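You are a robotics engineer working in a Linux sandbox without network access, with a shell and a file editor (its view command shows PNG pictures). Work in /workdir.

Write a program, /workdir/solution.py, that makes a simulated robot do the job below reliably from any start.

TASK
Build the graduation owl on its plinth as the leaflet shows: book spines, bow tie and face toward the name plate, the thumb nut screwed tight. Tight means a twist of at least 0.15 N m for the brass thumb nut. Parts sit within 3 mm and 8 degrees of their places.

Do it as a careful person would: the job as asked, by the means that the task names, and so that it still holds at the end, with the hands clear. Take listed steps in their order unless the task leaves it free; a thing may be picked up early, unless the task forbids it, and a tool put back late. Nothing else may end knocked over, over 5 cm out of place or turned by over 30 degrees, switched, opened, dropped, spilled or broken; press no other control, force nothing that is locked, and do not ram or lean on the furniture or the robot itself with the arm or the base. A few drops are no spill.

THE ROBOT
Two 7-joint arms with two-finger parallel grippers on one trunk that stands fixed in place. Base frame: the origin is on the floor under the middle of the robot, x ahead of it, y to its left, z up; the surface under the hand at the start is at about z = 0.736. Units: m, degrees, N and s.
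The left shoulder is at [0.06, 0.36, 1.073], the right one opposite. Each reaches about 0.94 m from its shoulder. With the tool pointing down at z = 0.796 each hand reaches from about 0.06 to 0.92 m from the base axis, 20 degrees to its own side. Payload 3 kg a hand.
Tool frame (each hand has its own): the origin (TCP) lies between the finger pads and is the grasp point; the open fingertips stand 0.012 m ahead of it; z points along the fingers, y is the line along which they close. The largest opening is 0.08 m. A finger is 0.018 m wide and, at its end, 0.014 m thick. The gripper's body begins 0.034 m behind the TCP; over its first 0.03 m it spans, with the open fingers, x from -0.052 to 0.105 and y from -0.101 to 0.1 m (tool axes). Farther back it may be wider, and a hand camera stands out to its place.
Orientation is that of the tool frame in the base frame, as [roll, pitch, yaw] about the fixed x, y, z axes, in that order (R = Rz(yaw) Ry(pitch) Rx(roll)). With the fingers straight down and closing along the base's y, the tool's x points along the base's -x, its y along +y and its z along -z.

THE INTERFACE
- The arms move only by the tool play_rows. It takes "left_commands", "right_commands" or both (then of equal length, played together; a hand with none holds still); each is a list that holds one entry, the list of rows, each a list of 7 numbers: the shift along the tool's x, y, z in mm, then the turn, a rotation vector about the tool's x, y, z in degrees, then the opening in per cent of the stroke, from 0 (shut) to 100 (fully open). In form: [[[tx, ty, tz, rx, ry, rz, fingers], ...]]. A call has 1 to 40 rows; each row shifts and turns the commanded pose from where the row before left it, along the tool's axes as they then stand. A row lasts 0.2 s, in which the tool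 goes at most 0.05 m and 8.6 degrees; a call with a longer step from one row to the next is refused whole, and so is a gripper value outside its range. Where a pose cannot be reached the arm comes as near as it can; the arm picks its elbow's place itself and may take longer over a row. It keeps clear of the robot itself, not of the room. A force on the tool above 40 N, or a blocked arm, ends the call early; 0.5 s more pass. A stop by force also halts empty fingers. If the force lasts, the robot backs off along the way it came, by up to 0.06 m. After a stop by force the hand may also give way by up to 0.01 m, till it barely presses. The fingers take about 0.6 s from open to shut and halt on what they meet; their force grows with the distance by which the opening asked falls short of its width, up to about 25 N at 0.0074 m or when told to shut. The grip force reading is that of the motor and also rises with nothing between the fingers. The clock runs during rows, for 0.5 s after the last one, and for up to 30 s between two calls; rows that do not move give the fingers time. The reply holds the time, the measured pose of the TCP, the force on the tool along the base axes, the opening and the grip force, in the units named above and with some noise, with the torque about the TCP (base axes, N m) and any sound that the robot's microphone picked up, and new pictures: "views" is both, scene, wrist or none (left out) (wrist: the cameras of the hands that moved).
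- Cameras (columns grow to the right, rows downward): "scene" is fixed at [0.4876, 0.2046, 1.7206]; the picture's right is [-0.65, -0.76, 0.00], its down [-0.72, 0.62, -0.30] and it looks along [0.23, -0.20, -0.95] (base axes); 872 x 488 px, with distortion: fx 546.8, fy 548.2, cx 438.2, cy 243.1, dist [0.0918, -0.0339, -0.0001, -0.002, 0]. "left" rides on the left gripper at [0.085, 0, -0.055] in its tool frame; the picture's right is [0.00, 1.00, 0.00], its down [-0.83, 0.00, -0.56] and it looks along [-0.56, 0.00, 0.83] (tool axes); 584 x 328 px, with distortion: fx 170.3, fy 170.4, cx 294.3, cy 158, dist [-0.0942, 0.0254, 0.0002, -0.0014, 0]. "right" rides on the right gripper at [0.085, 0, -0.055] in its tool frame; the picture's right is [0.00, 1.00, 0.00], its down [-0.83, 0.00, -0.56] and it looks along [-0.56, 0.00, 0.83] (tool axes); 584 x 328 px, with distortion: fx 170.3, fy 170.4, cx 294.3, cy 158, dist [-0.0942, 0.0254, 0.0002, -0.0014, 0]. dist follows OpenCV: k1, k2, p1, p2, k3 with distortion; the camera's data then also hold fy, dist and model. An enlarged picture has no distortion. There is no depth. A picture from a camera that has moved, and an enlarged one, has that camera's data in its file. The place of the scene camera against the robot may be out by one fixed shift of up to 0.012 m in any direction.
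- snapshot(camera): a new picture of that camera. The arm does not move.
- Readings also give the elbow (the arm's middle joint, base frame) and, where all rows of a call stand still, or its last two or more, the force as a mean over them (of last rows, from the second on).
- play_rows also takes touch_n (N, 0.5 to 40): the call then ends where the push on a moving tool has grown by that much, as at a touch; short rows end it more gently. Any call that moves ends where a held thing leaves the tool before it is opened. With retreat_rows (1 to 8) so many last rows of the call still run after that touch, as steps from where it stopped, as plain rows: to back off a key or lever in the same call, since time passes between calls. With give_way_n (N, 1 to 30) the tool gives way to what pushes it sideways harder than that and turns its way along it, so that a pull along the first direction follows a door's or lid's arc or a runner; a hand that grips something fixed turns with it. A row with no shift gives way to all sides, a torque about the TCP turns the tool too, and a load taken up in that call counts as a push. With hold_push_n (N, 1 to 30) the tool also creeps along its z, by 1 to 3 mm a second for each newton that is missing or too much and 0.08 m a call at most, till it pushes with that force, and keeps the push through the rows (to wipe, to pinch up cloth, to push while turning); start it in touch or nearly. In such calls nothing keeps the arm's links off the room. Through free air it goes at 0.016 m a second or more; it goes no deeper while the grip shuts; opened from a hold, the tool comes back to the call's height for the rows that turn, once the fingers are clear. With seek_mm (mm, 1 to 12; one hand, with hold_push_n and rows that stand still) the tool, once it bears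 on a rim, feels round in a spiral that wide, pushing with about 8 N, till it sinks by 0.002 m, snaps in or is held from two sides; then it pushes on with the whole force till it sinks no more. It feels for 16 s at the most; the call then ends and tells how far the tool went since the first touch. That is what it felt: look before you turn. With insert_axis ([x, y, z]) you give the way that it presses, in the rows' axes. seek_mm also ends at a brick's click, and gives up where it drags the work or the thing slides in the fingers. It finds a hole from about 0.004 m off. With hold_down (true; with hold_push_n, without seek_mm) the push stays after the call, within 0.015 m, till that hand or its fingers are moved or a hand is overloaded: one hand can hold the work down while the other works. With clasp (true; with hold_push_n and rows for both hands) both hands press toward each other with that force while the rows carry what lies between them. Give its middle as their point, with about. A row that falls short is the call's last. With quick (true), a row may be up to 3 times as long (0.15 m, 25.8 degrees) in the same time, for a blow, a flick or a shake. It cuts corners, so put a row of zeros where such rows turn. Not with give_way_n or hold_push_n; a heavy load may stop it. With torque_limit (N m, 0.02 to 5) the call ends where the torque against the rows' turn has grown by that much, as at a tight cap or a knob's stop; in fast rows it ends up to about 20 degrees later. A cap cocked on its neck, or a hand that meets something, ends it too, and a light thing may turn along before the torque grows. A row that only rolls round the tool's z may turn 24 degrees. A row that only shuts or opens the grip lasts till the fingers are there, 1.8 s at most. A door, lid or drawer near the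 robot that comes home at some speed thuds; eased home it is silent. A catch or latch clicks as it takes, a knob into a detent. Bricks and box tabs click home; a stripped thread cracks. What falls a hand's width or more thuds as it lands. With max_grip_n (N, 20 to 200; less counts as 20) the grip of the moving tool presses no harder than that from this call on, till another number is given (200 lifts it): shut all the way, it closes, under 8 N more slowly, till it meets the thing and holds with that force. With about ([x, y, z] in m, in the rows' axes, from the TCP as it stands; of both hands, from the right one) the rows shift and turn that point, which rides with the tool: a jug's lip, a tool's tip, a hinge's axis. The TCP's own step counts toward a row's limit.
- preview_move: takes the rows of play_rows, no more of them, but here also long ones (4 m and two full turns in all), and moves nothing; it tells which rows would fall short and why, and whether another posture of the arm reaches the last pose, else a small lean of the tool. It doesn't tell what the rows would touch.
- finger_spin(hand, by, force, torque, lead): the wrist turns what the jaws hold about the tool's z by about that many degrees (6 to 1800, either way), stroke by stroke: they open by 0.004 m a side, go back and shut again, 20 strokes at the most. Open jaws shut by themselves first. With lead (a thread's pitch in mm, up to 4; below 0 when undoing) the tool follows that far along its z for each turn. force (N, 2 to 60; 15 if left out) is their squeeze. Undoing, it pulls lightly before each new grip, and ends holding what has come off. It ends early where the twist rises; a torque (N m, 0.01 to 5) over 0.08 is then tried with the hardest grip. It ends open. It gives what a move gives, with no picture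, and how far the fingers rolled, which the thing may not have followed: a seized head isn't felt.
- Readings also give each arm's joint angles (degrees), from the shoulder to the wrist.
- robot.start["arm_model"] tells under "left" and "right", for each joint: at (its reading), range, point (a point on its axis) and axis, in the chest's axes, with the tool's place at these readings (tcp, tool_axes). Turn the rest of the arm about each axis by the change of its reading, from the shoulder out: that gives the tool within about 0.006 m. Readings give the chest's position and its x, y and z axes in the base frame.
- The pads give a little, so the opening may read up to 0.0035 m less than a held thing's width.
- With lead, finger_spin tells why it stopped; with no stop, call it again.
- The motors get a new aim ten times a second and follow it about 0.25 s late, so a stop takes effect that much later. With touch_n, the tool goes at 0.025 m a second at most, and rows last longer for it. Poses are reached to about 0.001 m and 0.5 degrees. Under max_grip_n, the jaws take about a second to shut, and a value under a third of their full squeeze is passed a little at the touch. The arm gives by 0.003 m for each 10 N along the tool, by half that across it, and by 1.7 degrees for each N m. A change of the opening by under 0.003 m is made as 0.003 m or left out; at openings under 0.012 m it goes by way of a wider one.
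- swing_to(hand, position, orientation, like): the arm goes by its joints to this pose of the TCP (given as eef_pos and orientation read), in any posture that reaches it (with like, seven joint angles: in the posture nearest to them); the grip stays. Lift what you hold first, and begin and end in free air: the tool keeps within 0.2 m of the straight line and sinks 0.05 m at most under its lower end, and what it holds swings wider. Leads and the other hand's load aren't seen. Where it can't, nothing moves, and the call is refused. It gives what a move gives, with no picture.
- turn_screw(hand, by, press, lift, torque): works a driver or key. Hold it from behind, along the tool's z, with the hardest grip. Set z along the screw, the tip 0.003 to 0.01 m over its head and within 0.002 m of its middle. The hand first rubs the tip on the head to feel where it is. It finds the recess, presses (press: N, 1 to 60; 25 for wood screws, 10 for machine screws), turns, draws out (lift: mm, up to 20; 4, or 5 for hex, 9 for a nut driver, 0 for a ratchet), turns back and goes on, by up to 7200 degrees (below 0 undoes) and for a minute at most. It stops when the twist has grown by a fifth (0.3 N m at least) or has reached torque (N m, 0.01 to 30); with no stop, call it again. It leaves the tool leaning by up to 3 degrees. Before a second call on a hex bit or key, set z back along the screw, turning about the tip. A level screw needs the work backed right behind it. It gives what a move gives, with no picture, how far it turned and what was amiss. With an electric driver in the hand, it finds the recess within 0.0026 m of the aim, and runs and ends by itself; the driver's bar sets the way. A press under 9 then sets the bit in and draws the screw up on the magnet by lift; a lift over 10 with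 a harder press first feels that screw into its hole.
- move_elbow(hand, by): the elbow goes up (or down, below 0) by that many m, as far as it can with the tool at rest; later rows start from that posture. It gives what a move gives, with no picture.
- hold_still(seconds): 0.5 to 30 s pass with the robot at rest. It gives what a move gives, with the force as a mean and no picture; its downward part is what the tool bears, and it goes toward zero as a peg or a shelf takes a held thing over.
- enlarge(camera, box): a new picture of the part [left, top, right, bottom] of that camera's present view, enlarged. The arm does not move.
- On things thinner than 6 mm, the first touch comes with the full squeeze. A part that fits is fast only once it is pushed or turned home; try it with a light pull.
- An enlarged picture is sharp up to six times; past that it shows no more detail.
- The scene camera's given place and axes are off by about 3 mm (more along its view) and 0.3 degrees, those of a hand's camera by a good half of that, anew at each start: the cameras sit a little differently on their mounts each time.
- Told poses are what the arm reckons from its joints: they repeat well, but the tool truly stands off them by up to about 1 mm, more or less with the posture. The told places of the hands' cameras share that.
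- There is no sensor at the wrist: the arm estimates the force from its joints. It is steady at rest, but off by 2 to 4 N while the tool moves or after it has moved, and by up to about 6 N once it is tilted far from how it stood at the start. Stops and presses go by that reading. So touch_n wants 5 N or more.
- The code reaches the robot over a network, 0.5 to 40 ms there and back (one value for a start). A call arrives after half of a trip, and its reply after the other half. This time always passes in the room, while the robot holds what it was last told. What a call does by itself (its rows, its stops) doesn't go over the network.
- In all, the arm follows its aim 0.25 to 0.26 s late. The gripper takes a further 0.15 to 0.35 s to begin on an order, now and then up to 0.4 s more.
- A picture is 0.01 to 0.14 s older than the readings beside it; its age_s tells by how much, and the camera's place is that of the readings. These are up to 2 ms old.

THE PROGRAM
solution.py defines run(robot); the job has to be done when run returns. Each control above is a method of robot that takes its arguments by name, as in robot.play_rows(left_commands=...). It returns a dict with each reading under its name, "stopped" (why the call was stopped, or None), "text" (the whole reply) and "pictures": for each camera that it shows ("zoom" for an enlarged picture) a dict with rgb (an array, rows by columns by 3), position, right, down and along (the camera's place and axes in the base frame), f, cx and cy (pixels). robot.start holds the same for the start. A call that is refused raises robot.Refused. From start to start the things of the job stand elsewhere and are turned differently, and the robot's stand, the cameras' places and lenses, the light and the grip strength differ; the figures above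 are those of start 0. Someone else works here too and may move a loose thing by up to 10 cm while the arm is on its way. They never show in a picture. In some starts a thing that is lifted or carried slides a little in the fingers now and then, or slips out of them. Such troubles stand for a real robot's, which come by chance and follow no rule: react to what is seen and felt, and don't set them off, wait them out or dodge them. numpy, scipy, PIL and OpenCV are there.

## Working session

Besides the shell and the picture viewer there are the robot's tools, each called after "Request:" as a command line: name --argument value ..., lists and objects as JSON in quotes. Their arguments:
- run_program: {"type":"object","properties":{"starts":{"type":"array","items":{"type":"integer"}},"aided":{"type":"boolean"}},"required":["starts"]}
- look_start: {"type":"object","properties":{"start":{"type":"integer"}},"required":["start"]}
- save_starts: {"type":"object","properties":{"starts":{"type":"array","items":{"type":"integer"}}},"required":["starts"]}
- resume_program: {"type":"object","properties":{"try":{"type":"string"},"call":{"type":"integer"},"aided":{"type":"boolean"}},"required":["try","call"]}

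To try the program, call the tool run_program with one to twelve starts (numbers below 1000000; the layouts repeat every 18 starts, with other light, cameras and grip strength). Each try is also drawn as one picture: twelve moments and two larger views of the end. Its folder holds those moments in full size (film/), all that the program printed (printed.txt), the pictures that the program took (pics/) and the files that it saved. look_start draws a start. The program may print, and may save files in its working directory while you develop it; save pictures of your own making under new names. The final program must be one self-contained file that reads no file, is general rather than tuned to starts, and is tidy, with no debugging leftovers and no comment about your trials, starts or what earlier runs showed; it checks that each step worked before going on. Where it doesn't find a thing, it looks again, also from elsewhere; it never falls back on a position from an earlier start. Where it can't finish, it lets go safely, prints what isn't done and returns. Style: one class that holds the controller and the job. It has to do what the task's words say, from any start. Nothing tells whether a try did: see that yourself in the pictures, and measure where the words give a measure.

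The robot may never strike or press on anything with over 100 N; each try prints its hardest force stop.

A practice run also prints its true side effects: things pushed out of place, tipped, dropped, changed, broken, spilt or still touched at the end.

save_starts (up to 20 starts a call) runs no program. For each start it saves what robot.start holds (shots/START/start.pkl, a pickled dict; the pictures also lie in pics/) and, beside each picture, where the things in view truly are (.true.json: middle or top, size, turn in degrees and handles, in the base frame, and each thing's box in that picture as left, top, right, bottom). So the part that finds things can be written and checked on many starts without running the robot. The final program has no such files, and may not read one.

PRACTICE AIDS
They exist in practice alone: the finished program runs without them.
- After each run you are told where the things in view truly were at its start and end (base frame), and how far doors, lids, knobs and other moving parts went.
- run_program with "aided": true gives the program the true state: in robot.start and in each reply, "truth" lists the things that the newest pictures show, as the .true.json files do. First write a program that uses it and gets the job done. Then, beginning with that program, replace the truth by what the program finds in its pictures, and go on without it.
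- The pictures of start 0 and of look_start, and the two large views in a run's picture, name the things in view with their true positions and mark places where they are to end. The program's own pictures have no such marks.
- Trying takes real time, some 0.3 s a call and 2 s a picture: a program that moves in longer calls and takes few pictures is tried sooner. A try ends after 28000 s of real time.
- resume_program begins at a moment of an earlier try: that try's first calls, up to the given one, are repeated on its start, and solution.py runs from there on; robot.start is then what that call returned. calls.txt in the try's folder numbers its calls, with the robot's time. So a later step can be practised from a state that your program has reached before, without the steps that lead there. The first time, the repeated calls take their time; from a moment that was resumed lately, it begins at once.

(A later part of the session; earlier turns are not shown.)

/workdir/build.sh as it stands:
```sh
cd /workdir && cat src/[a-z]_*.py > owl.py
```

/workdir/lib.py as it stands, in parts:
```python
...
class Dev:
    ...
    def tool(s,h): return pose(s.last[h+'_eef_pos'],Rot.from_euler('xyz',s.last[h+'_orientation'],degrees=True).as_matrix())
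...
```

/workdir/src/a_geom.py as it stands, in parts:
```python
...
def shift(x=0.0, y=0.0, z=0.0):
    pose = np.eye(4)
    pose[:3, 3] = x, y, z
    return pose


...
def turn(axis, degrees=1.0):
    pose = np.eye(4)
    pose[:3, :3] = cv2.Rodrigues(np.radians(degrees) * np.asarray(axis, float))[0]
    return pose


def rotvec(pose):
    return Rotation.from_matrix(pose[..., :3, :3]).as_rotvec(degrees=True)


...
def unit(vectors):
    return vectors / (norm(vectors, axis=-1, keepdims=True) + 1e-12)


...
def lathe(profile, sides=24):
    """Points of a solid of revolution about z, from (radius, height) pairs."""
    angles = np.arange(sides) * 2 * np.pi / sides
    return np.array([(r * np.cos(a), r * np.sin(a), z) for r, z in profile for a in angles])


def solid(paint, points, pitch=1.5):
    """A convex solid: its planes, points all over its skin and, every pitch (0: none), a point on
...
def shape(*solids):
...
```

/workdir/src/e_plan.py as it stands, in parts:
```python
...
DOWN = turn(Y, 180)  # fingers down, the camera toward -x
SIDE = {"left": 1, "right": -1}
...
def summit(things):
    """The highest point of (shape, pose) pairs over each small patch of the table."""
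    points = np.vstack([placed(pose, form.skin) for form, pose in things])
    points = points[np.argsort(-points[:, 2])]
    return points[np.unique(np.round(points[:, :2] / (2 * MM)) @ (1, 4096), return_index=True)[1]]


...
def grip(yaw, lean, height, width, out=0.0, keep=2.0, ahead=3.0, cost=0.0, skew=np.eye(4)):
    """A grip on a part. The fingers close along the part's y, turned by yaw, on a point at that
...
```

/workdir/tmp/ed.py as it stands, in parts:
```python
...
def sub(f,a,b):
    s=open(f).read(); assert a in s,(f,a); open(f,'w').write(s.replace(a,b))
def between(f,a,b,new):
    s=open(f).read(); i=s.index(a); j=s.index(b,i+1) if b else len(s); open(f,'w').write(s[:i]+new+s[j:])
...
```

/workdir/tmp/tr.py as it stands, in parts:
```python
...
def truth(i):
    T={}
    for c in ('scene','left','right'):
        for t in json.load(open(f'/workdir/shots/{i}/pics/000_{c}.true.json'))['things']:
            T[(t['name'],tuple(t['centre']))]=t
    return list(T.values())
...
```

```bash
cd /workdir && cat src/d_find.py src/e_plan.py
```

```text
def settle(name, pose, table):
    """The resting pose that a measured pose is close to, else that pose itself."""
    form = SHAPES[name]
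    up = max((pose[:3, :3] @ rest[2, :3] for rest in RESTS[name]), key=lambda axis: axis[2])
    middle = placed(pose, form.middle[None])[0]
    flat = shift(*middle) @ turn(np.cross(up, Z), np.degrees(1)) @ shift(*-middle) @ pose
    over = placed(flat, form.corners)[:, 2].min() - table
    return shift(z=-over) @ flat if up[2] > 0.997 and abs(over) < 3 * MM else pose


def grade(form, pose, views, others, slack, reach=4 * MM):
    """Fits a pose and rates it by its edges and its colours: about 1 to 1.7 for the real thing."""
    pose, share = fit(form, pose, views, slack, others, reach)
    score, area = agreement(form, pose, views, others)
    return 1.5 * share + 0.6 * score / area, pose


def locate(name, guesses, views, others, span):
    """The best fit of a thing among rough guesses that may be off by span, and its grade."""
    form, tried, starts = SHAPES[name], [], []
    slack = (8, 8, 3, 12, 12, 20) if "wing" in name else (8, 8, 1, 1, 1, 20)
    ranked = sweep(form, guesses, views, span, others)
    for score, pose in ranked:
        if len(tried) < 6 and score > max(ranked[0][0] - 0.3, -0.3) and not any(near(pose, p, 1, 20) for p in starts):
            starts.append(pose)
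            tried.append(grade(form, pose, views, others, slack, max(5 * MM, form.radius / 16)))
    quality, pose = max(tried, key=lambda pair: pair[0], default=(-1, guesses[0]))
    if quality > 0.5 and name in LOOK_ALIKE:
        return grade(form, facing(name, pose, views, others)[0], views, others, slack)
    return quality, pose


def facing(name, pose, views, others):
    """Of the turns in which a thing looks much alike, the one that the views favour, and the
    area in square millimetres by which they do."""
    poses = [pose @ turn(Z, angle) for angle in range(0, 360, LOOK_ALIKE[name])]
    scores = [agreement(SHAPES[name], p, views, others, 70)[0] for p in poses]
    return poses[int(np.argmax(scores))], np.diff(sorted(scores))[-1] / MM ** 2


def ground_map(views, paint, height, stride=1):
    """For each view and each cell of the table, the likeness of a paint at that height, and
    whether the view shows the cell."""
    points = np.dstack([GRID[::stride, ::stride], np.full(GRID[::stride, ::stride].shape[:2], height)])
    pixels = [project(view, points) for view in views]
    return (np.array([sample(paint_map(view, paint), p) for view, p in zip(views, pixels)]),
            np.array([sample(unscreened(view), p) for view, p in zip(views, pixels)]))


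def consensus(views, paint, height, stride=1):
    like, seen = ground_map(views, paint, height, stride)
    return ((like * seen).sum(0) / np.maximum(seen.sum(0), min(2, len(views)))) ** 3


def table_height(views):
    """The height at which the views agree on the books, made exact by their edges."""
    books = [name for name in SHAPES if "book" in name]
    heights = np.arange(0.66, 0.84, 0.004)
    overlap = [sum(consensus(views, SHAPES[name].solids[0].paint, z, 2).sum() for name in books) for z in heights]
    rough, found = map_table(views, heights[np.argmax(overlap)] - 14 * MM), []
    for name in books:
        quality, pose = search(name, views, rough, {}, RESTS[name][:1])
        if quality > 0.5:
            quality, pose = grade(SHAPES[name], pose, views, (), (8, 8, 15, 0.2, 0.2, 5), 6 * MM)
            found += [pose[2, 3]] * bool(quality > FOUND)
    return float(np.median(found)) if found else None


def map_table(views, height):
    """The table's height and maps of it: what some view shows in its grey, what is bare table,
    what is bulky or lies off the table, and what is covered but has table before and beside it."""
    like, seen = ground_map(views, PAINT["table"], height)
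    clear = (like * seen).max(0)
    bulky = cv2.morphologyEx(np.uint8(clear < 0.5), cv2.MORPH_OPEN, np.ones((44, 44)))
    bulky = ndimage.binary_fill_holes(cv2.morphologyEx(bulky, cv2.MORPH_CLOSE, np.ones((44, 44))))
    patches = ndimage.label(widen(np.uint8(clear < 0.5), 12 * MM) == 0)[0]
    bare = widen(np.uint8(patches == 1 + np.bincount(patches.ravel(), minlength=2)[1:].argmax()), 12 * MM)
    covered = np.maximum.accumulate(bare, 0) & np.maximum.accumulate(bare[:, ::-1], 1)[:, ::-1] & ~bare
    return Record(z=height, clear=clear, bare=bare > 0, bulky=widen(np.uint8(bulky), 8 * MM) > 0,
                  covered=covered > 0)


def search(name, views, table, known, rests):
    """Looks for a thing all over the table, away from the known things."""
    form = SHAPES[name]
    seed = form.solids[0]
    centre = seed.corners.mean(0)
    radius = norm((seed.corners - centre)[:, :2], axis=1).max() / CELL
    like = consensus(views, seed.paint, table.z + np.median([placed(r, centre[None])[0, 2] for r in rests]))
    like[table.bulky] = 0
    others = [(SHAPES[other], pose) for other, pose in known.items()]
    like[widen(relief(others, below=table.z + 20 * MM), 10 * MM) > 0] = 0
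    y, x = np.ogrid[-40:41, -40:41]
    ring = (abs(np.hypot(x, y) - radius - 4) < 2).astype(np.float32)
    merit = (ndimage.gaussian_filter(like, 0.4 * radius) - cv2.filter2D(like, -1, ring / ring.sum())) \
        * cv2.filter2D(table.clear, -1, ring / ring.sum()) ** 2
    peaks = np.argwhere((merit == ndimage.maximum_filter(merit, 15)) & (merit > 0.02))
    best = (-1, None)
    for i, j in sorted(peaks, key=lambda peak: -merit[tuple(peak)])[:4]:
        closest = best_views(views, np.r_[GRID[i, j], table.z + 15 * MM])
        quality, pose = locate(name, turned_about(name, GRID[i, j], table.z, rests), closest, others, 11 * MM)
        middle = placed(pose, form.middle[None])
        if quality > best[0] and all(norm(placed(p, f.middle[None]) - middle) > 15 * MM for f, p in others):
            best = quality, pose
        if best[0] > SURE:
            break
    return best


def best_views(views, point, count=3):
    """The nearest views that show a point."""
    showing = [view for view in views if sample(unscreened(view), project(view, point + box(1, 1, 1) * 15 * MM)).mean() > 0.7]
    return sorted(showing, key=lambda view: norm(view.position - point))[:count] or views[:1]


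def turned_about(name, place, table, rests):
    """Poses of a thing in all its turns, with its main piece over a place on the table."""
    centre = SHAPES[name].solids[0].corners.mean(0)
    poses = [turn(Z, yaw) @ rest for rest in rests
             for yaw in range(0, SYMMETRY.get(name, 360) if abs(rest[2, 2]) > 0.99 else 360, 15)]
    return [shift(*(place - placed(pose, centre[None])[0, :2]), table) @ pose for pose in poses]


def find_leaflet(views, table):
    """The leaflet, from the near edges of paper-coloured areas that the views agree on."""
    paper = ndimage.uniform_filter(consensus(views, PAINT["paper"], table + 10 * MM) ** 0.3, (9, 130))
    rise = (paper - np.roll(paper, 9, axis=0)) * (GRID[..., 0] < 1.05)
    peaks = np.argwhere((rise == ndimage.maximum_filter(rise, 50)) & (rise > 0))
    found = [(-1, None)]
    for peak in sorted(map(tuple, peaks), key=lambda peak: -rise[peak])[:4]:
        guesses = [shift(*GRID[peak], table) @ turn(Z, yaw) for yaw in range(-110, -69, 4)]
        rough = sweep(SHAPES["leaflet"], guesses, views, 60 * MM)[0][1]
        found.append(locate("leaflet", [rough @ turn(Z, yaw) for yaw in (-4, -2, 0, 2, 4)], views, (), 20 * MM))
    return max(found, key=lambda pair: pair[0])


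def widen(heights, margin):
    size = 2 * int(round(margin / CELL)) + 1
    return cv2.dilate(heights, cv2.getStructuringElement(cv2.MORPH_ELLIPSE, (size, size)))


def relief(things, below=np.inf):
    """The height of (shape, pose) pairs over each cell of the table's grid; 0 where there is none."""
    heights = np.zeros(GRID.shape[:2], np.float32)
    pieces = [placed(pose, piece.corners) for form, pose in things for piece in form.solids]
    for corners in sorted(pieces, key=lambda c: c[:, 2].max()):
        if corners[:, 2].min() < below:
            cells = np.round((corners[:, 1::-1] - GRID[0, 0, ::-1]) / CELL * 16).astype(np.int32)
            cv2.fillConvexPoly(heights, cv2.convexHull(cells), float(corners[:, 2].max()), shift=4)
    return heights


# ---------------------------------------------------------------- reach and clearance

DOWN = turn(Y, 180)  # fingers down, the camera toward -x
SIDE = {"left": 1, "right": -1}


def strain(hand, shoulder, tools):
    """How hard tool poses are for an arm with its elbow up: 0 is easy, infinite is out of reach."""
    upper, lower = 0.3266, 0.3928
    axis = tools[..., :3, 2]
    hub = tools[..., :3, 3] - 0.207 * axis - shoulder
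    hinge = unit(np.cross(Z, hub))
    for _ in range(6):
        wrist = hub - 0.088 * unit(np.cross(axis, hinge))
        span, plane = norm(wrist, axis=-1), unit(np.cross(Z, wrist))
        dip = np.arccos(np.clip((span ** 2 + lower ** 2 - upper ** 2) / (2 * span * lower), -1, 1)) + 0.2116
        forearm = unit(wrist) * np.cos(dip)[..., None] + unit(np.cross(plane, wrist)) * np.sin(dip)[..., None]
        bend = np.cross(forearm, axis)
        backward = (dot(bend, plane) < 0) & (dot(forearm, axis) > 0.87)
        hinge = unit(np.where(backward[..., None], -bend, bend) + 0.3 * hinge + 0.05 * plane)
    out = unit(np.cross(axis, hinge))
    twist = np.degrees(np.arccos(np.clip(dot(hinge, plane), -1, 1)))
    flex = np.degrees(np.arctan2(dot(bend, hinge), dot(forearm, axis)))
    roll = SIDE[hand] * np.degrees(np.arctan2(-dot(tools[..., :3, 1], out), -dot(tools[..., :3, 0], out)))
    used = [(span - 0.64) / 0.074, (0.42 - span) / 0.12, (twist - 45) / 85, (abs(flex - 73) - 68) / 32,
            (abs((roll + 225) % 360 - 180) - 120) / 36]
    used = np.maximum(used, 0)
    return np.where(used.max(0) < 1, 2 * (used ** 3).sum(0), np.inf)


def summit(things):
    """The highest point of (shape, pose) pairs over each small patch of the table."""
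    points = np.vstack([placed(pose, form.skin) for form, pose in things])
    points = points[np.argsort(-points[:, 2])]
    return points[np.unique(np.round(points[:, :2] / (2 * MM)) @ (1, 4096), return_index=True)[1]]


def rise_needed(things, cloud, floor, margin):
    """How far (shape, pose) pairs have to go up (below 0: may go down) to stay above a floor and
    above a cloud of points, keeping a margin."""
    need = -np.inf
    for form, pose in things:
        corners = placed(pose, form.corners)
        need = max(need, floor + margin - corners[:, 2].min())
        nearby = under(cloud, corners, margin)
        for piece in form.solids:
            points = under(nearby, placed(pose, piece.corners), margin)
            if len(points):
                normals = piece.planes[:, :3] @ pose[:3, :3].T
                slope = normals[:, 2:] + 1e-9
                meet = (normals @ (points - pose[:3, 3]).T + piece.planes[:, 3:] - margin) / slope
                first, last = meet[slope[:, 0] > 0].max(0), meet[slope[:, 0] < 0].min(0)
                need = last.max(where=last > first, initial=need)
    return need


def under(cloud, corners, margin):
    low, high = corners.min(0) - margin, corners.max(0) + margin
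    x, y = cloud[:, 0], cloud[:, 1]
    return cloud[(x > low[0]) & (x < high[0]) & (y > low[1]) & (y < high[1])]


# ---------------------------------------------------------------- grips and seats

def grip(yaw, lean, height, width, out=0.0, keep=2.0, ahead=3.0, cost=0.0, skew=np.eye(4)):
    """A grip on a part. The fingers close along the part's y, turned by yaw, on a point at that
    height, out from its axis and ahead of the TCP. They lean about that line (above 0: the
    camera goes up) and their tips keep above the part's foot. Opened, they clear its width."""
    pose = turn(Z, yaw) @ at(out) @ DOWN @ turn(Y, lean) @ at(z=-ahead)
    pose = at(z=height) @ skew @ pose
    lowest = placed(pose, box(9.5, width / 2, (-6.5, 12)) * MM)[:, 2].min() / MM
    return Record(pose=at(z=max(0, keep - lowest)) @ pose, width=width, cost=cost + (lean < -20))


def grips_for(name):
    leans = (-32, -18, 0, 20, 35, 50)
    steep = (-55, -42) + leans + (43, 65, 115, 135, 160, 180, -160, -135)
    if "book" in name:
        length, width = np.ptp(SHAPES[name].corners, axis=0)[:2] / MM
        return ([grip(yaw, lean, 8, width, out, ahead=0, keep=2.5) for yaw in (0, 180) for lean in leans
                 for out in (-31, 0, 31) if out * lean >= 0]
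                + [grip(yaw, lean, 8, length, out, cost=1) for yaw in (90, 270) for lean in leans
                   for out in (-17, 0, 17) if out * lean >= 0 and length < 77])
    if name == "body":
        return [grip(yaw, lean, 30 if abs(lean) < 90 else 24, 55, ahead=4, cost=abs(lean) / 100)
                for yaw in range(0, 360, 20) for lean in steep]
    if name == "head":
        return [grip(yaw + half, lean, 22, 56, ahead=4, cost=2 * (abs(yaw) > 20) + abs(lean) / 100)
                for half in (0, 180) for yaw in (0, 16, -16, 60, -60) for lean in steep]
    if name == "collar":
        return [grip(yaw + half, lean, 6, 27.2, keep=5) for half in (0, 180) for yaw in (0, 14, -14, 28, -28)
                for lean in leans + (43,)]
    if name == "mortarboard":
        return [grip(yaw, lean, 14, 56, out, cost=abs(lean) / 100) for yaw in range(0, 360, 90) for lean in leans
                for out in (-17, 0, 17) if out * lean > 0 or not out]
    if name == "tassel":
        return [grip(yaw + half, lean, 3, 20.8, -0.15 * np.sign(lean) * (45 - abs(lean)), keep=1.5,
                     cost=abs(lean) / 15 + abs(yaw) / 100)
                for half in (0, 180) for yaw in (0, 20, -20, 40, -40) for lean in (-30, -15, 0, 15, 30)]
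    if name == "nut":
        return [grip(yaw, lean, 5, 25, keep=2.5) for yaw in range(0, 360, 15) for lean in leans]
    if name == "plinth":
        return [grip(yaw, lean, 168, 10, ahead=2, cost=abs(lean) / 30) for yaw in range(0, 360, 90)
                for lean in (-40, -20, 0, 20, 40)]
    skews = [(np.eye(4), 0)] + [(turn(axis, 15), 2) for axis in (X, -X, Z, -Z)]
    return [grip(yaw, lean, 29.4, 36, out * (abs(lean) > 30), keep=-99, ahead=4, cost=cost, skew=skew)
            for yaw, out in ((0, 2), (180, -2)) for lean in range(-114, 121, 12) for skew, cost in skews]


GRIPS = {name: grips_for(name) for name in SHAPES if name not in ("leaflet", "stand")}
HOOKS = [turn(Z, yaw) @ at(SLOT - TAB, 0, -BRIDGE) for yaw in (0, 180)]  # wings in a pair of slots
SEATS = {  # the parts' places on the plinth, in the leaflet's order
    "red book": [at(z=14)], "green book": [at(z=30)], "blue book": [at(z=46)], "body": [at(z=62)],
    "wing": [at(z=114) @ hook for hook in HOOKS], "second wing": [at(z=114) @ hook for hook in HOOKS],
    "collar": [at(z=114)], "head": [at(z=126)],
    "mortarboard": [at(z=166) @ turn(Z, yaw) for yaw in range(0, 360, 90)],
    "tassel": [at(z=182) @ turn(Z, -20)],
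    "nut": [at(z=188) @ turn(Z, yaw) for yaw in range(0, 360, 30)],
}


def cheapest_route(first, stops, last, gripping, regrip=7.0):
    """The cheapest chain of grips from a start over up to three stops to an end. first holds a cost
    for each grip, stops and last a row of them for each place. Gives the cost and, for each
    move, the grip and the place at which it ends."""
    holding, links = [first], []
    for _ in range(3 if len(stops) else 0):
        arrive = holding[-1] + stops
        leave = arrive.min(1)[:, None] + stops + gripping + regrip
        holding.append(leave.min(0))
        links.append((arrive.argmin(1), leave.argmin(0)))
    totals = np.array(holding)[:, None] + last
    moves, end, choice = np.unravel_index(totals.argmin(), totals.shape)
    route = [(choice, end)]
    for came_with, came_from in reversed(links[:moves]):
        stop = came_from[route[0][0]]
        route.insert(0, (came_with[stop], stop))
    return totals.min(), route
```

```bash
cd /workdir && cat tmp/ed.py tmp/data.py tmp/g1.py tmp/p1.py tmp/tr.py; cat lib.py; cat solution.py
```

```text
import os
os.chdir('/workdir/src')
def sub(f,a,b):
    s=open(f).read(); assert a in s,(f,a); open(f,'w').write(s.replace(a,b))
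def between(f,a,b,new):
    s=open(f).read(); i=s.index(a); j=s.index(b,i+1) if b else len(s); open(f,'w').write(s[:i]+new+s[j:])
def build(): os.system('sh /workdir/build.sh')
import sys; sys.path[:0]=['/workdir','/workdir/tmp']
import pickle,time
from owl import *
from mont import mont
np.set_printoptions(precision=2,suppress=True,linewidth=170)
NAMES={'owl plinth':'plinth','red wooden book':'red book','green wooden book':'green book','blue wooden book':'blue book','owl body':'body','owl wing':'wing','bow tie collar':'collar','owl head':'head','mortarboard':'mortarboard','gold tassel':'tassel','brass thumb nut':'nut','wing stand':'stand','owl leaflet':'leaflet'}
def tpose(t):
    n=NAMES[t['name']]; m=SHAPES[n].middle
    if n=='leaflet': m=np.array([0,.0965,.1325])
    return n,shift(*t['centre'])@turn(Z,t['yaw'])@shift(*-m)
def survey(i):
    S=pickle.load(open(f'/workdir/runs/009_start{i}/survey.pkl','rb'))
    T=[tpose(t) for t in S['truth'].values() if t['name'] in NAMES and t['tilt']<3]
    return S,T
def close():
    L=[l for l in pickle.load(open('/workdir/runs/004_start9/log.pkl','rb')) if 'dist' not in l[2]]
    def F(n,x,y,yaw,z=0):
        m=SHAPES[n].middle; return shift(x,y,.731+z)@turn(Z,yaw)@shift(-m[0],-m[1],0)
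    return {n:(F(n,*a),L[i:j]) for n,a,i,j in [('red book',(.554,.433,12),0,5),('body',(.666,.517,-21),5,10),('head',(.697,.432,-3),10,15),('wing',(.669,.356,24),15,20),('collar',(.616,.169,61),20,25),('nut',(.669,-.037,0),25,30),('tassel',(.669,.067,-96,.046),30,35),('mortarboard',(.763,.032,169),35,39),('plinth',(.73,.178,-36),41,51)]}
def show(v): return np.clip(v.rgb[...,::-1]*165,0,255).astype(np.uint8).copy()
def draw(v,items,others=(),im=None,crop=False,s=1):
    im=show(v) if im is None else im
    if s!=1: im=cv2.resize(im,None,fx=s,fy=s,interpolation=cv2.INTER_CUBIC)
    for form,pose in items:
        p=visible_edges(form,pose,v,others,2000)[0]
        for u in (project(v,p)+.5)*s-.5: cv2.circle(im,tuple(np.round(u*16).astype(int)),6,(0,255,0),-1,cv2.LINE_AA,4)
    if crop:
        q=project(v,placed(pose,form.corners))*s;c=(q.min(0)+q.max(0))/2
        im=cv2.getRectSubPix(im,(crop,crop),tuple(np.round(c)+.5))
    return im
def dif(a,b):
    return np.r_[(a[:3,3]-b[:3,3])*1000,rotvec(a@inv(b))]
def calib(S):
    off={}
    for h in HANDS:
        out=[]
        for hh,tool,op,z in S['fingers']:
            if hh!=h: continue
            f=pad_shape(op*1000);v=make_view(z)
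            best=max((fit(f,tool@at(0,dy,dz),[v],(3,3,3,.01,.01,.01),reach=3*MM) for dy in(-2,0,2) for dz in (-2,0,2)),key=lambda a:a[1])
            out.append(-(inv(tool)@best[0])[:3,3])
        off[h]=out[0]
    return off
def sviews(S):
    off=calib(S)
    return [make_view(panorama(full,tiles),tool[:3,:3]@off[h],[(shape(*hand_shape(round(op*1000)).solids[:5]),tool)]) for h,tool,op,full,tiles in S['views']]
from data import *
#(np.degrees(np.arccos(r[2,2]))) for r in R] for n,R in RESTS.items()})
ims=[]
for i in range(6):
    S,T=survey(i);t0=time.time();V=sviews(S);t1=time.time();z=table_height(V);t2=time.time()
    print(i,'table',z and round((z-dict(T)['red book'][2,3])*1000,1),round(t1-t0,1),round(t2-t1,1));K={};out=[]
    tb=map_table(V,z)
    for n in SHAPES:
        t=time.time();oth=[(SHAPES[k],p) for k,p in K.items()]
        if n=='leaflet': q,p=find_leaflet(V,z)
        elif n=='tassel': q,p=locate(n,[K['stand']@PEG@turn(Z,a) for a in range(0,360,10)],V,oth,.003)
        else:
            q,p=search(n,V,tb,K,RESTS[n][:1])
            if q<.8: q,p=max((q+.1,p),search(n,V,tb,K,RESTS[n][1:]),key=lambda a:a[0])
        if p is None: out.append(n+' NONE');continue
        K[n]=p;V3=best_views(V,p[:3,3]+.015*Z);c=[dif(p,P) for k,P in T if k==n.replace('second ','')]
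        e=min(c,key=lambda d:norm(d[:3])) if c else np.zeros(6)
        out.append(f"{n[:7]} {q:.2f}({fit(SHAPES[n],p,V3,[.1]*6,oth)[1]:.2f}) {norm(e[:3]):.1f}/{e[5]:.0f} {time.time()-t:.0f}s"+(f" f{facing(n,p,V3,oth)[1]:.0f}" if n in LOOK_ALIKE else ''))
    print('  ',' | '.join(out));ims.append(np.uint8(np.dstack([tb.bare,tb.top,tb.bulky])[::-1,::-1]*255).copy())
mont(ims,'a.jpg',2,.9)
from data import *
import tr,re
SH={'left':np.array([.06,.36,1.073]),'right':np.array([.06,-.36,1.073])}
built=[(SHAPES['plinth'],np.eye(4))];DROP={}
for n,seats in SEATS.items():
    cloud=summit(built);t=time.time();G=GRIPS[n];s=seats[n=='second wing']
    d=np.array([max(rise_needed([(hand_shape(round(w)),s@g.pose)],cloud,0,MM) for w in(g.width,min(80,g.width+12))) for g in G])*1000
    DROP[n]=d;built.append((SHAPES[n],s))
    o={}
    for g,x in zip(G,d):
        lean=round(np.degrees(np.arctan2(g.pose[2,0],-g.pose[2,2])));o[lean]=min(o.get(lean,999),round(x))
    print(n,len(G),len(cloud),f'{(time.time()-t)/len(G)/2*1000:.1f}ms',{k:v for k,v in sorted(o.items()) if abs(k)<91})
for i in range(36):
    T=[];seen=set()
    for t in tr.truth(i):
        if t['name'] in NAMES: T.append(tpose(t)+(t['tilt'],))
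    P=dict((n,p) for n,p,_ in T)
    if 'plinth' not in P: continue
    out=[]
    for n,p,tilt in T:
        if n not in SEATS: continue
        G=GRIPS[n];GP=np.array([g.pose for g in G]);gc=np.array([g.cost for g in G]);d=np.maximum(DROP[n],0)
        if n=='nut': d=np.where(GP[:,2,2]<-.999,0,999)
        low=np.array([placed(p@g.pose,hand_shape(60).corners)[:,2].min() for g in G])>P['plinth'][2,3]-.0005
        A=np.array([np.where(low,strain(h,SH[h],p@GP),np.inf) for h in HANDS]);B=np.array([[strain(h,SH[h],P['plinth']@s@GP)+strain(h,SH[h],at(z=200)@shift(z=-s[2,3])@P['plinth']@s@GP)*0.01 for h in HANDS] for s in SEATS[n]])
        Bg=B+np.where(d<(25 if n!='wing' else 1),0,np.inf)
        if n=='wing':
            out.append('w'+('!P' if not np.isfinite(A.min()) else '')+''.join('.' if np.isfinite((A+b).min()) else 'r' if np.isfinite(b.min()) else 'X' for b in Bg))
        else: out.append(n[:2]+('!P' if not np.isfinite(A.min()) else '.' if np.isfinite((A+Bg).min()) else 'r' if np.isfinite(Bg.min()) else 'X'))
    print(i,P['plinth'][:2,3],round(rotvec(P['plinth'])[2]),' '.join(out))
import json,pickle
def truth(i):
    T={}
    for c in ('scene','left','right'):
        for t in json.load(open(f'/workdir/shots/{i}/pics/000_{c}.true.json'))['things']:
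            T[(t['name'],tuple(t['centre']))]=t
    return list(T.values())
if __name__=='__main__':
  names=sorted({t['name'] for i in range(18) for t in truth(i)})
  for n in names:
    if 'box' in n: continue
    print(n)
    for i in range(18):
        for t in truth(i):
            if t['name']==n: print('  ',i,t['centre'],t['size'] if i==0 else '',t['yaw'],t['tilt'],t['foot_top_z'][0], [k for k in t if k not in('name','centre','size','yaw','tilt','foot_top_z','box')] or '')
import numpy as np, time, cv2, pickle
from scipy.spatial.transform import Rotation as Rot
np.set_printoptions(precision=4,suppress=True,linewidth=160)
def pose(p=(0,0,0),R=np.eye(3)):
    T=np.eye(4);T[:3,:3]=R;T[:3,3]=p;return T
def rz(a): return Rot.from_euler('z',a,degrees=True).as_matrix()
def ry(a): return Rot.from_euler('y',a,degrees=True).as_matrix()
def rx(a): return Rot.from_euler('x',a,degrees=True).as_matrix()
DOWN=np.diag([-1.,1,-1])
def down(yaw=0,tilt=0): return rz(yaw)@DOWN@ry(-tilt)
class Dev:
    def __init__(s,robot):
        s.r=robot; s.last=robot.start; s.log=[]
    def tool(s,h): return pose(s.last[h+'_eef_pos'],Rot.from_euler('xyz',s.last[h+'_orientation'],degrees=True).as_matrix())
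    def call(s,name,**k):
        t=time.time(); r=getattr(s.r,name)(**k)
        if 'left_eef_pos' in r: s.last=r
        s.dt=time.time()-t
        return r
    def brief(s,h):
        r=s.last
        extra=[l for l in r['text'].split('\n') if not l.startswith(('left_','right_','chest','t:')) and 'joints allow' not in l]
        print(f"  t={r['t']} real {s.dt:.1f}",h,r[h+'_eef_pos'],r[h+'_orientation'],'F',r[h+'_ft_force'],'M',r[h+'_wrist_torque'],'op',r[h+'_opening'],r[h+'_gripper_force'],r[h+'_joint angles'],r['stopped'],extra,flush=True)
    def move(s,h,p,R=None,g=100,step=0.04,astep=8,hold=0,**k):
        T=s.tool(h); R=T[:3,:3] if R is None else R
        rv=Rot.from_matrix(T[:3,:3].T@R).as_rotvec(degrees=True); d=np.array(p)-T[:3,3]
        n=max(1,int(np.ceil(max(np.linalg.norm(d)/step,np.linalg.norm(rv)/astep))))
        rows=[];Rc=T[:3,:3]
        for i in range(n):
            rows.append([*(Rc.T@d/n*1000),*(rv/n),g]);Rc=Rc@Rot.from_rotvec(rv/n,degrees=True).as_matrix()
        rows+=[[0,0,0,0,0,0,g]]*hold
        for i in range(0,len(rows),40):
            r=s.call('play_rows',**{h+'_commands':[[[float(x) for x in q] for q in rows[i:i+40]]]},**k)
            if r['stopped']: break
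        print('move',np.array(p),end='');s.brief(h);return r
    def tr(s,*names):
        r=s.r.snapshot(camera='left');T=things(r)
        for n in names: print('   TRUE',T.get(n))
        return T
    def fine(s,h,p,R,g,n=2):
        for i in range(n): s.move(h,p,R,g)
    def grip(s,h,g,**k):
        r=s.call('play_rows',**{h+'_commands':[[[0,0,0,0,0,0,g]]*2]},**k);print('grip',g,end='');s.brief(h);return r
    def snap(s,c):
        r=s.call('snapshot',camera=c); p=r['pictures'][c]; s.log.append((c,s.tool(c) if c!='scene' else None,p)); return p
    def zoom(s,c,X,w,p=None):
        p=p or s.snap(c)
        u,v=project(p,np.array([X]))[0]; H,W=p['rgb'].shape[:2]; h=w*H/W
        u=np.clip(u,w/2,W-w/2);v=np.clip(v,h/2,H-h/2)
        box=[int(u-w/2),int(v-h/2),int(u+w/2),int(v+h/2)]
        z=s.call('enlarge',camera=c,box=box)['pictures']['zoom']
        print('zoom',c,box,z['f'],z['cx'],z['cy'],f'real {s.dt:.1f}')
        s.log.append((c,s.tool(c) if c!='scene' else None,z)); return z
    def save(s): pickle.dump(s.log,open('log.pkl','wb'))
def project(p,X):
    Y=(X-np.array(p['position']))@np.array([p['right'],p['down'],p['along']]).T
    x,y=Y[:,0]/Y[:,2],Y[:,1]/Y[:,2]
    if 'dist' in p:
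        k1,k2,p1,p2,k3=p['dist'];r2=x*x+y*y;k=1+k1*r2+k2*r2**2+k3*r2**3
        x,y=x*k+2*p1*x*y+p2*(r2+2*x*x),y*k+p1*(r2+2*y*y)+2*p2*x*y
    return np.c_[p['f']*x+p['cx'],p.get('fy',p['f'])*y+p['cy']]
CAMP=np.array([0.085,0,-0.055]);CAMA=np.array([-0.5628,0,0.8266])
def lookpose(X,R,dist): return np.array(X)-R@(CAMP+CAMA*dist)
def things(r):
    T={}
    for t in r['truth']:
        n=t['name']
        while n in T: n+='2'
        T[n]=t
    return T
import sys,io,contextlib; sys.path.insert(0,'/workdir')
from lib import *
def run(robot):
  with contextlib.redirect_stdout(open('log.txt','w')):
    d=Dev(robot); out={'views':[],'truth':{},'fingers':[],'stand':[]}
    def note(r):
        for t in r['truth']: out['truth'][(t['name'],tuple(t['centre']))]=dict(t,t=d.last['t'])
    note(robot.start)
    def view(h):
        r=d.call('snapshot',camera=h);note(r);full=r['pictures'][h];tiles=[]
        for y in (0,112):
            for x in (0,182,364):
                r=d.call('enlarge',camera=h,box=[x,y,x+220,y+124]);note(r);tiles.append(r['pictures']['zoom'])
        out['views'].append((h,d.tool(h),d.last[h+'_opening'],full,tiles))
        st=[t for t in out['truth'].values() if t['name']=='wing stand']
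        if st: out['stand'].append((h,d.tool(h),d.zoom(h,st[-1]['centre'],130,full)))
        w=int(90+d.last[h+'_opening']*1900)
        out['fingers'].append((h,d.tool(h),d.last[h+'_opening'],d.zoom(h,d.tool(h)[:3,3],w,full)))
    d.move('left',[0.56,0.42,1.03],down(0));d.move('right',[0.56,-0.32,1.03],down(0))
    view('left');view('right')
    d.move('left',[0.68,0.18,1.03],down(0),g=50);view('left')
    d.move('left',[0.56,0.42,1.03],down(0))
    d.move('right',[0.68,-0.08,1.03],down(0),g=25);view('right')
    pickle.dump(out,open('survey.pkl','wb'))
```

View /workdir/start0/pics/000_scene.png

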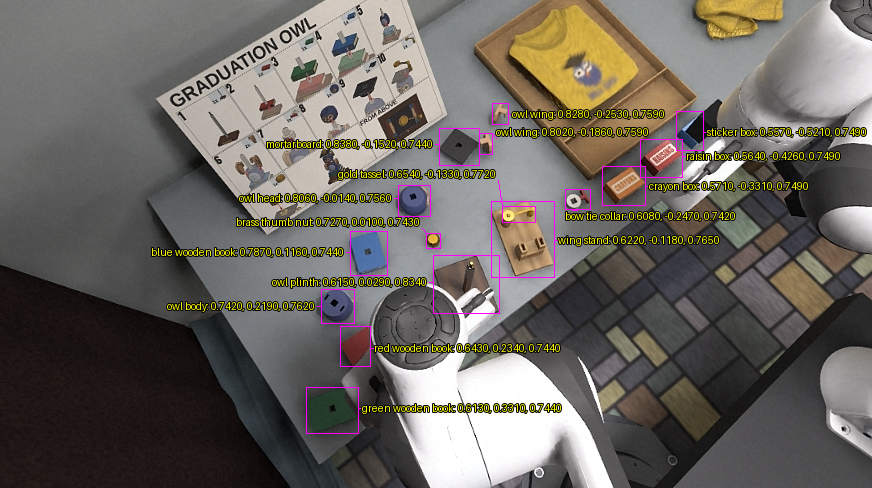

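```bash
cd /workdir && ls runs; cd tmp && time python p1.py 2>&1 | head -32; cat mont.py short.sh; python -c "
import tr
for t in tr.truth(3): print(t)
"
```

```text
002_start2
003_start2
004_start9
005_start9
006_start9
007_start9
009_start0
009_start1
009_start2
009_start3
009_start4
009_start5
red book 26 1176 0.7ms {-32: -2, -18: 109, 0: 81, 20: 73, 35: 69, 50: -2}
green book 52 1828 0.7ms {-32: -2, -18: 93, 0: 65, 20: 57, 35: 49, 50: -2}
blue book 52 1828 0.5ms {-32: -1, -18: 77, 0: 49, 20: 41, 35: 33, 50: -1}
body 288 1828 0.4ms {-55: -43, -42: 41, -32: 48, -18: 67, 0: 68, 20: 66, 35: 5, 43: 1, 50: 5, 65: -45}
wing 200 1830 0.4ms {-90: 12, -78: -6, -66: -25, -54: -24, -42: -11, -30: -8, -18: 34, -6: 31, 6: 6, 18: 2, 30: -3, 42: -7, 54: -24, 66: -25, 78: -26, 90: -27}
second wing 200 1830 0.3ms {-90: 12, -78: -6, -66: -25, -54: -24, -42: -11, -30: 1, -18: 34, -6: 32, 6: 6, 18: 2, 30: 1, 42: -7, 54: -24, 66: -25, 78: -26, 90: -27}
collar 70 1830 0.5ms {-32: 10, -18: 29, 0: 33, 20: 29, 35: -4, 43: -4, 50: -4}
head 160 1830 0.4ms {-55: -22, -42: -15, -32: -8, -18: 11, 0: 12, 20: 10, 35: -20, 43: -21, 50: -22, 65: -20}
mortarboard 44 1835 0.4ms {-32: -27, -18: -38, 0: -18, 20: -51, 35: -28, 50: -32}
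tassel 50 1837 0.6ms {-30: 0, -15: -1, 0: -1, 15: -1, 30: 0}
nut 144 1850 0.5ms {-32: -7, -18: -7, 0: -8, 20: -8, 35: -8, 50: -7}
0 [0.62 0.03] -21 re. gr. blr bo. wrr w.. co. he. mo. ta. nu.
1 [ 0.76 -0.  ] -94 re. gr. blr bo. wrr wr. co. he. mo. ta. nur
2 [0.78 0.24] 93 re. gr. bl. bo. w.. w.. co. he. mo. ta. nur
3 [0.8  0.08] -137 re. gr. bl. bo. w.X w.X co. he. mo. ta. nu.
4 [0.76 0.04] -80 re. gr. bl. bo. w.. w.. co. he. mo. ta. nur
5 [0.83 0.19] 121 re. grr bl. bo. w.X w.X cor he. mo. ta. nu.
6 [0.8  0.12] -89 re. grr blr bo. w.. w.. co. he. mo. ta. nu.
7 [0.79 0.1 ] -81 re. gr. bl. bo. wr. w.. co. he. mo. ta. nu.
8 [0.78 0.12] -11 rer gr. bl. bo. wX. wX. co. he. mo. ta. nur
9 [0.8  0.18] -136 re. gr. bl. bo. w.X w.X co. he. mo. ta. nu.
10 [0.58 0.22] 124 re. gr. blr bo. wrr w.. co!P he. mo. ta. nu.
11 [ 0.64 -0.08] 179 re. gr. bl. bo. w.. w.. co. he. mo. ta. nu.
12 [0.7  0.29] -151 re. gr. bl. bo. w.. w.r co!P he. mo. ta. nu.
13 [0.75 0.08] -13 re. grr blr bo. wXr wX. co. he. mo. ta. nur
14 [0.72 0.26] 31 re. gr. blr bo. wr. w.. co. he. mo. ta. nu.
15 [0.75 0.03] -147 re. gr. blr bo. w.X w.X co. he. mo. ta. nur
16 [ 0.79 -0.03] 178 re. gr. blr bo. w!PrX w.X co. he. mo. ta. nuX
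17 [0.76 0.05] 3 re. gr. bl. bo. wX. wX. cor he. mo. ta. nur
18 [0.62 0.13] -21 re. gr. bl. bo. wrr w.. co. he. mo. ta. nu.
19 [ 0.76 -0.  ] -94 re. gr. blr bo. wrr wr. co. he. mo. ta. nur
20 [0.78 0.24] 93 re. gr. bl. bo. w.. w.. co. he. mo. ta. nur
import sys,cv2,numpy as np,os
def mont(fs,out,cols=2,scale=1):
    ims=[]
    for f in fs:
        im=cv2.imread(f) if isinstance(f,str) else f.copy()
        if scale!=1: im=cv2.resize(im,None,fx=scale,fy=scale,interpolation=cv2.INTER_AREA if scale<1 else cv2.INTER_CUBIC)
        if isinstance(f,str): cv2.putText(im,os.path.basename(f)[:-4],(4,14),0,.5,(0,255,255),1)
        ims.append(im)
    h=max(i.shape[0] for i in ims);w=max(i.shape[1] for i in ims)
    rows=(len(ims)+cols-1)//cols
    o=np.zeros((rows*h,cols*w,3),np.uint8)
    for k,im in enumerate(ims): o[k//cols*h:k//cols*h+im.shape[0],k%cols*w:k%cols*w+im.shape[1]]=im
    cv2.imwrite(out,o,[1,92] if out.endswith('jpg') else [])
if __name__=='__main__': mont(sys.argv[4:],sys.argv[1],int(sys.argv[2]),float(sys.argv[3]))
sed "s/ real [0-9.]* \(left\|right\)//; s/ M \[[^]]*\]//; s/\(op [0-9.]* [0-9.]*\) \[[^]]*\]/\1/; s/'stops so far[^']*'//; s/ None \[\]//; s/'size': \[[^]]*\], //; s/; the commanded pose now.*got//" "$@" | cut -c1-300
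{'name': 'owl plinth', 'centre': [0.798, 0.076, 0.841], 'size': [0.11, 0.085, 0.197], 'yaw': -137.0, 'tilt': 0, 'foot_top_z': [0.742, 0.939], 'box': [392, 146, 465, 223]}
{'name': 'red wooden book', 'centre': [0.566, 0.146, 0.75], 'size': [0.084, 0.056, 0.016], 'yaw': 162.0, 'tilt': 0, 'foot_top_z': [0.742, 0.758], 'box': [453, 61, 511, 108]}
{'name': 'green wooden book', 'centre': [0.612, 0.324, 0.75], 'size': [0.076, 0.054, 0.016], 'yaw': 8.0, 'tilt': 0, 'foot_top_z': [0.742, 0.758], 'box': [514, 83, 583, 123]}
{'name': 'blue wooden book', 'centre': [0.688, 0.213, 0.75], 'size': [0.068, 0.052, 0.016], 'yaw': -164.0, 'tilt': 0, 'foot_top_z': [0.742, 0.758], 'box': [460, 119, 493, 148]}
{'name': 'owl body', 'centre': [0.813, 0.243, 0.768], 'size': [0.055, 0.055, 0.052], 'yaw': 137.0, 'tilt': 0, 'foot_top_z': [0.742, 0.794], 'box': [452, 163, 481, 185]}
{'name': 'owl wing', 'centre': [0.558, -0.056, 0.75], 'size': [0.021, 0.036, 0.047], 'yaw': -78.0, 'tilt': 67, 'foot_top_z': [0.725, 0.775], 'box': [389, 71, 410, 92]}
{'name': 'owl wing', 'centre': [0.533, -0.157, 0.766], 'size': [0.021, 0.036, 0.047], 'yaw': 30.0, 'tilt': 0, 'foot_top_z': [0.742, 0.789], 'box': [352, 60, 370, 76]}
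{'name': 'bow tie collar', 'centre': [0.577, 0.027, 0.748], 'size': [0.028, 0.042, 0.012], 'yaw': -171.0, 'tilt': 0, 'foot_top_z': [0.742, 0.754], 'box': [418, 81, 441, 97]}
{'name': 'owl head', 'centre': [0.672, 0.116, 0.762], 'size': [0.056, 0.062, 0.04], 'yaw': -174.0, 'tilt': 0, 'foot_top_z': [0.742, 0.782], 'box': [435, 119, 464, 142]}
{'name': 'mortarboard', 'centre': [0.777, -0.092, 0.75], 'size': [0.056, 0.056, 0.016], 'yaw': -20.0, 'tilt': 0, 'foot_top_z': [0.742, 0.758], 'box': [350, 151, 377, 173]}
{'name': 'gold tassel', 'centre': [0.688, -0.087, 0.778], 'size': [0.063, 0.021, 0.032], 'yaw': -78.0, 'tilt': 0, 'foot_top_z': [0.762, 0.794], 'box': [361, 134, 392, 144]}
{'name': 'brass thumb nut', 'centre': [0.555, -0.111, 0.75], 'size': [0.025, 0.025, 0.015], 'yaw': -78.0, 'tilt': 0, 'foot_top_z': [0.742, 0.757], 'box': [367, 70, 382, 84]}
{'name': 'crayon box', 'centre': [0.584, -0.342, 0.755], 'size': [0.06, 0.04, 0.026], 'yaw': -90.0, 'tilt': 0, 'foot_top_z': [0.742, 0.768], 'box': [253, 79, 284, 101]}
{'name': 'raisin box', 'centre': [0.588, -0.437, 0.755], 'size': [0.06, 0.04, 0.026], 'yaw': -87.0, 'tilt': 0, 'foot_top_z': [0.742, 0.768], 'box': [209, 82, 244, 104]}
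{'name': 'wing stand', 'centre': [0.654, -0.093, 0.771], 'size': [0.075, 0.13, 0.058], 'yaw': -78.0, 'tilt': 0, 'foot_top_z': [0.742, 0.8], 'box': [356, 89, 394, 146]}
{'name': 'sticker box', 'centre': [0.592, -0.532, 0.755], 'size': [0.06, 0.04, 0.026], 'yaw': -84.0, 'tilt': 0, 'foot_top_z': [0.742, 0.768], 'box': [168, 84, 205, 108]}
real	0m5.474s
user	0m5.589s
sys	0m0.054s
```

```bash
cd /workdir && df -h . | tail -1 && du -sh runs/* | tail -4 && ls runs/009_start0 runs/009_start0/pics | head -20 && cat > tmp/e1.py <<'EOF'
from ed import *
between('e_plan.py','def strain(','def summit(','''FOREARM = shape(solid("any", np.vstack([lathe([(50, -115), (50, 115)], 8)[:, [0, 2, 1]], lathe([(58, -390)], 8)]), 0))


def forearm_pose(shoulder, tools):
    """Where the forearm of an arm with its elbow up is for tool poses: at the wrist, y along
    the wrist's hinge and z pointing away from the elbow."""
    upper, lower = 0.3266, 0.3928
    axis = tools[..., :3, 2]
    hub = tools[..., :3, 3] - 0.207 * axis - shoulder
    hinge = unit(np.cross(Z, hub))
    for _ in range(6):
        wrist = hub - 0.088 * unit(np.cross(axis, hinge))
        span, plane = norm(wrist, axis=-1), unit(np.cross(Z, wrist))
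        dip = np.arccos(np.clip((span ** 2 + lower ** 2 - upper ** 2) / (2 * span * lower), -1, 1)) + 0.2116
        along = unit(wrist) * np.cos(dip)[..., None] + unit(np.cross(plane, wrist)) * np.sin(dip)[..., None]
        bend = np.cross(along, axis)
        backward = (dot(bend, plane) < 0) & (dot(along, axis) > 0.87)
        hinge = unit(np.where(backward[..., None], -bend, bend) + 0.3 * hinge + 0.05 * plane)
    poses, across = np.array(tools), unit(np.cross(hinge, along))
    poses[..., :3, :] = np.stack([across, np.cross(along, across), along, wrist + shoulder], -1)
    return poses


def strain(hand, shoulder, tools, wall):
    """How hard tool poses are for an arm: 0 is easy; infinite is out of reach, too close to the
    other hand at rest or too close to a wall on the left."""
    arm = forearm_pose(shoulder, tools)
    hinge, along, wrist = (arm[..., :3, k] for k in (1, 2, 3))
    axis, point = tools[..., :3, 2], tools[..., :3, 3]
    span, out = norm(wrist - shoulder, axis=-1), unit(np.cross(axis, hinge))
    twist = np.degrees(np.arccos(np.clip(dot(hinge, unit(np.cross(Z, wrist - shoulder))), -1, 1)))
    flex = np.degrees(np.arctan2(dot(np.cross(along, axis), hinge), dot(along, axis)))
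    roll = SIDE[hand] * np.degrees(np.arctan2(-dot(tools[..., :3, 1], out), -dot(tools[..., :3, 0], out)))
    joints = np.array([point - 0.06 * axis, point - 0.207 * axis, wrist])
    apart = norm(joints[..., :2] - PARK[OTHER[hand]][:2, 3], axis=-1).min(0)
    used = [(span - 0.64) / 0.074, (0.4 - span) / 0.12, (twist - 45) / 85, (abs(flex - 73) - 68) / 32,
            (abs((roll + 225) % 360 - 180) - 120) / 36, (0.45 - apart) / 0.17,
            (joints[..., 1].max(0) + 0.18 - wall) / 0.06]
    used = np.maximum(used, 0)
    return np.where(used.max(0) < 1, 2 * (used ** 3).sum(0), np.inf)


def tilt_of(tool):
    """The turn about a level axis that leans the tool from straight down, as a rotation vector."""
    return unit(np.cross(-Z, tool[:3, 2])) * np.degrees(np.arccos(np.clip(-tool[2, 2], -1, 1)))


def swings(start, goal):
    """The two straight ways between tool poses, spinning one way round or the other, in small steps."""
    first, last = tilt_of(start), tilt_of(goal)
    upright = turn(-first) @ shift(*-start[:3, 3]) @ start
    short = rotvec(turn(-last) @ goal @ inv(upright))[2]
    for spin in (short, short - np.copysign(360, short)):
        count = 2 * int(max(gap(start, goal)[0] / 0.04, np.hypot(spin, norm(last - first)) / 7.5) + 1)
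        yield np.array([shift(*(start[:3, 3] + s * (goal[:3, 3] - start[:3, 3]))) @ turn(first + s * (last - first))
                        @ turn(Z, s * spin) @ upright for s in np.linspace(0, 1, count + 1)])


''')
sub('e_plan.py','''SIDE = {"left": 1, "right": -1}


''','''SIDE = {"left": 1, "right": -1}
OTHER = {"left": "right", "right": "left"}
HIGH = 1.04  # a height of the tool that clears all that stands on the table
PARK = {hand: shift(0.41, 0.38 * SIDE[hand], HIGH) @ DOWN for hand in HANDS}
''')
sub('e_plan.py','''        return [grip(yaw + half, lean, 6, 27.2, keep=5) for half in (0, 180) for yaw in (0, 14, -14, 28, -28)
                for lean in leans + (43,)]
''','''        return ([grip(yaw + half, lean, 6, 27.2, keep=3) for half in (90, 270) for yaw in (0, 14, -14, 28, -28)
                 for lean in leans + (43,)]
                + [grip(yaw, lean, 6, 42, keep=2.5, cost=2, skew=at(y=-7.4)) for yaw in (0, 180) for lean in leans])
''') if False else None
EOF
cd tmp && python e1.py; grep -n "collar" -A3 ../src/e_plan.py | head -20; sed -n 1,40p ../runs/007_start9/calls.txt | cut -c1-200
```

```text
/dev/vda        252G  1.9G   80G   3% /
34M	runs/009_start2
34M	runs/009_start3
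35M	runs/009_start4
34M	runs/009_start5
runs/009_start0:
calls.txt
film
film.png
log.txt
pics
printed.txt
solution.py
survey.pkl

runs/009_start0/pics:
000_left.json
000_left.png
000_right.json
000_right.png
000_scene.json
000_scene.png
003_left.json
003_left.png
004_zoom.json
127:    if name == "collar":
128-        return [grip(yaw + half, lean, 6, 27.2, keep=5) for half in (0, 180) for yaw in (0, 14, -14, 28, -28)
129-                for lean in leans + (43,)]
130-    if name == "mortarboard":
--
152:    "collar": [at(z=114)], "head": [at(z=126)],
153-    "mortarboard": [at(z=166) @ turn(Z, yaw) for yaw in range(0, 360, 90)],
154-    "tassel": [at(z=182) @ turn(Z, -20)],
155-    "nut": [at(z=188) @ turn(Z, yaw) for yaw in range(0, 360, 30)],
1 2.3 s play_rows
2 3.0 s play_rows
3 3.9 s play_rows
4 5.2 s play_rows
5 5.9 s play_rows
6 7.2 s play_rows
7 7.9 s play_rows
8 8.9 s play_rows
9 10.6 s play_rows
10 11.7 s play_rows
11 13.8 s play_rows
12 15.3 s play_rows
13 16.0 s play_rows
14 16.9 s play_rows
15 17.6 s play_rows
16 19.4 s play_rows
17 21.3 s play_rows
18 24.8 s play_rows
19 25.7 s play_rows
20 26.4 s play_rows
21 26.4 s snapshot
22 26.4 s enlarge
23 28.9 s play_rows
24 30.2 s play_rows
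25 31.3 s play_rows
26 31.3 s snapshot
27 34.6 s play_rows
28 36.1 s play_rows
29 36.8 s play_rows
30 37.8 s play_rows
31 38.5 s play_rows
32 40.7 s play_rows
33 42.4 s play_rows
34 44.8 s play_rows
35 45.7 s play_rows
36 46.4 s play_rows
37 46.4 s snapshot
38 46.4 s enlarge
39 47.4 s play_rows
40 48.7 s play_rows
```

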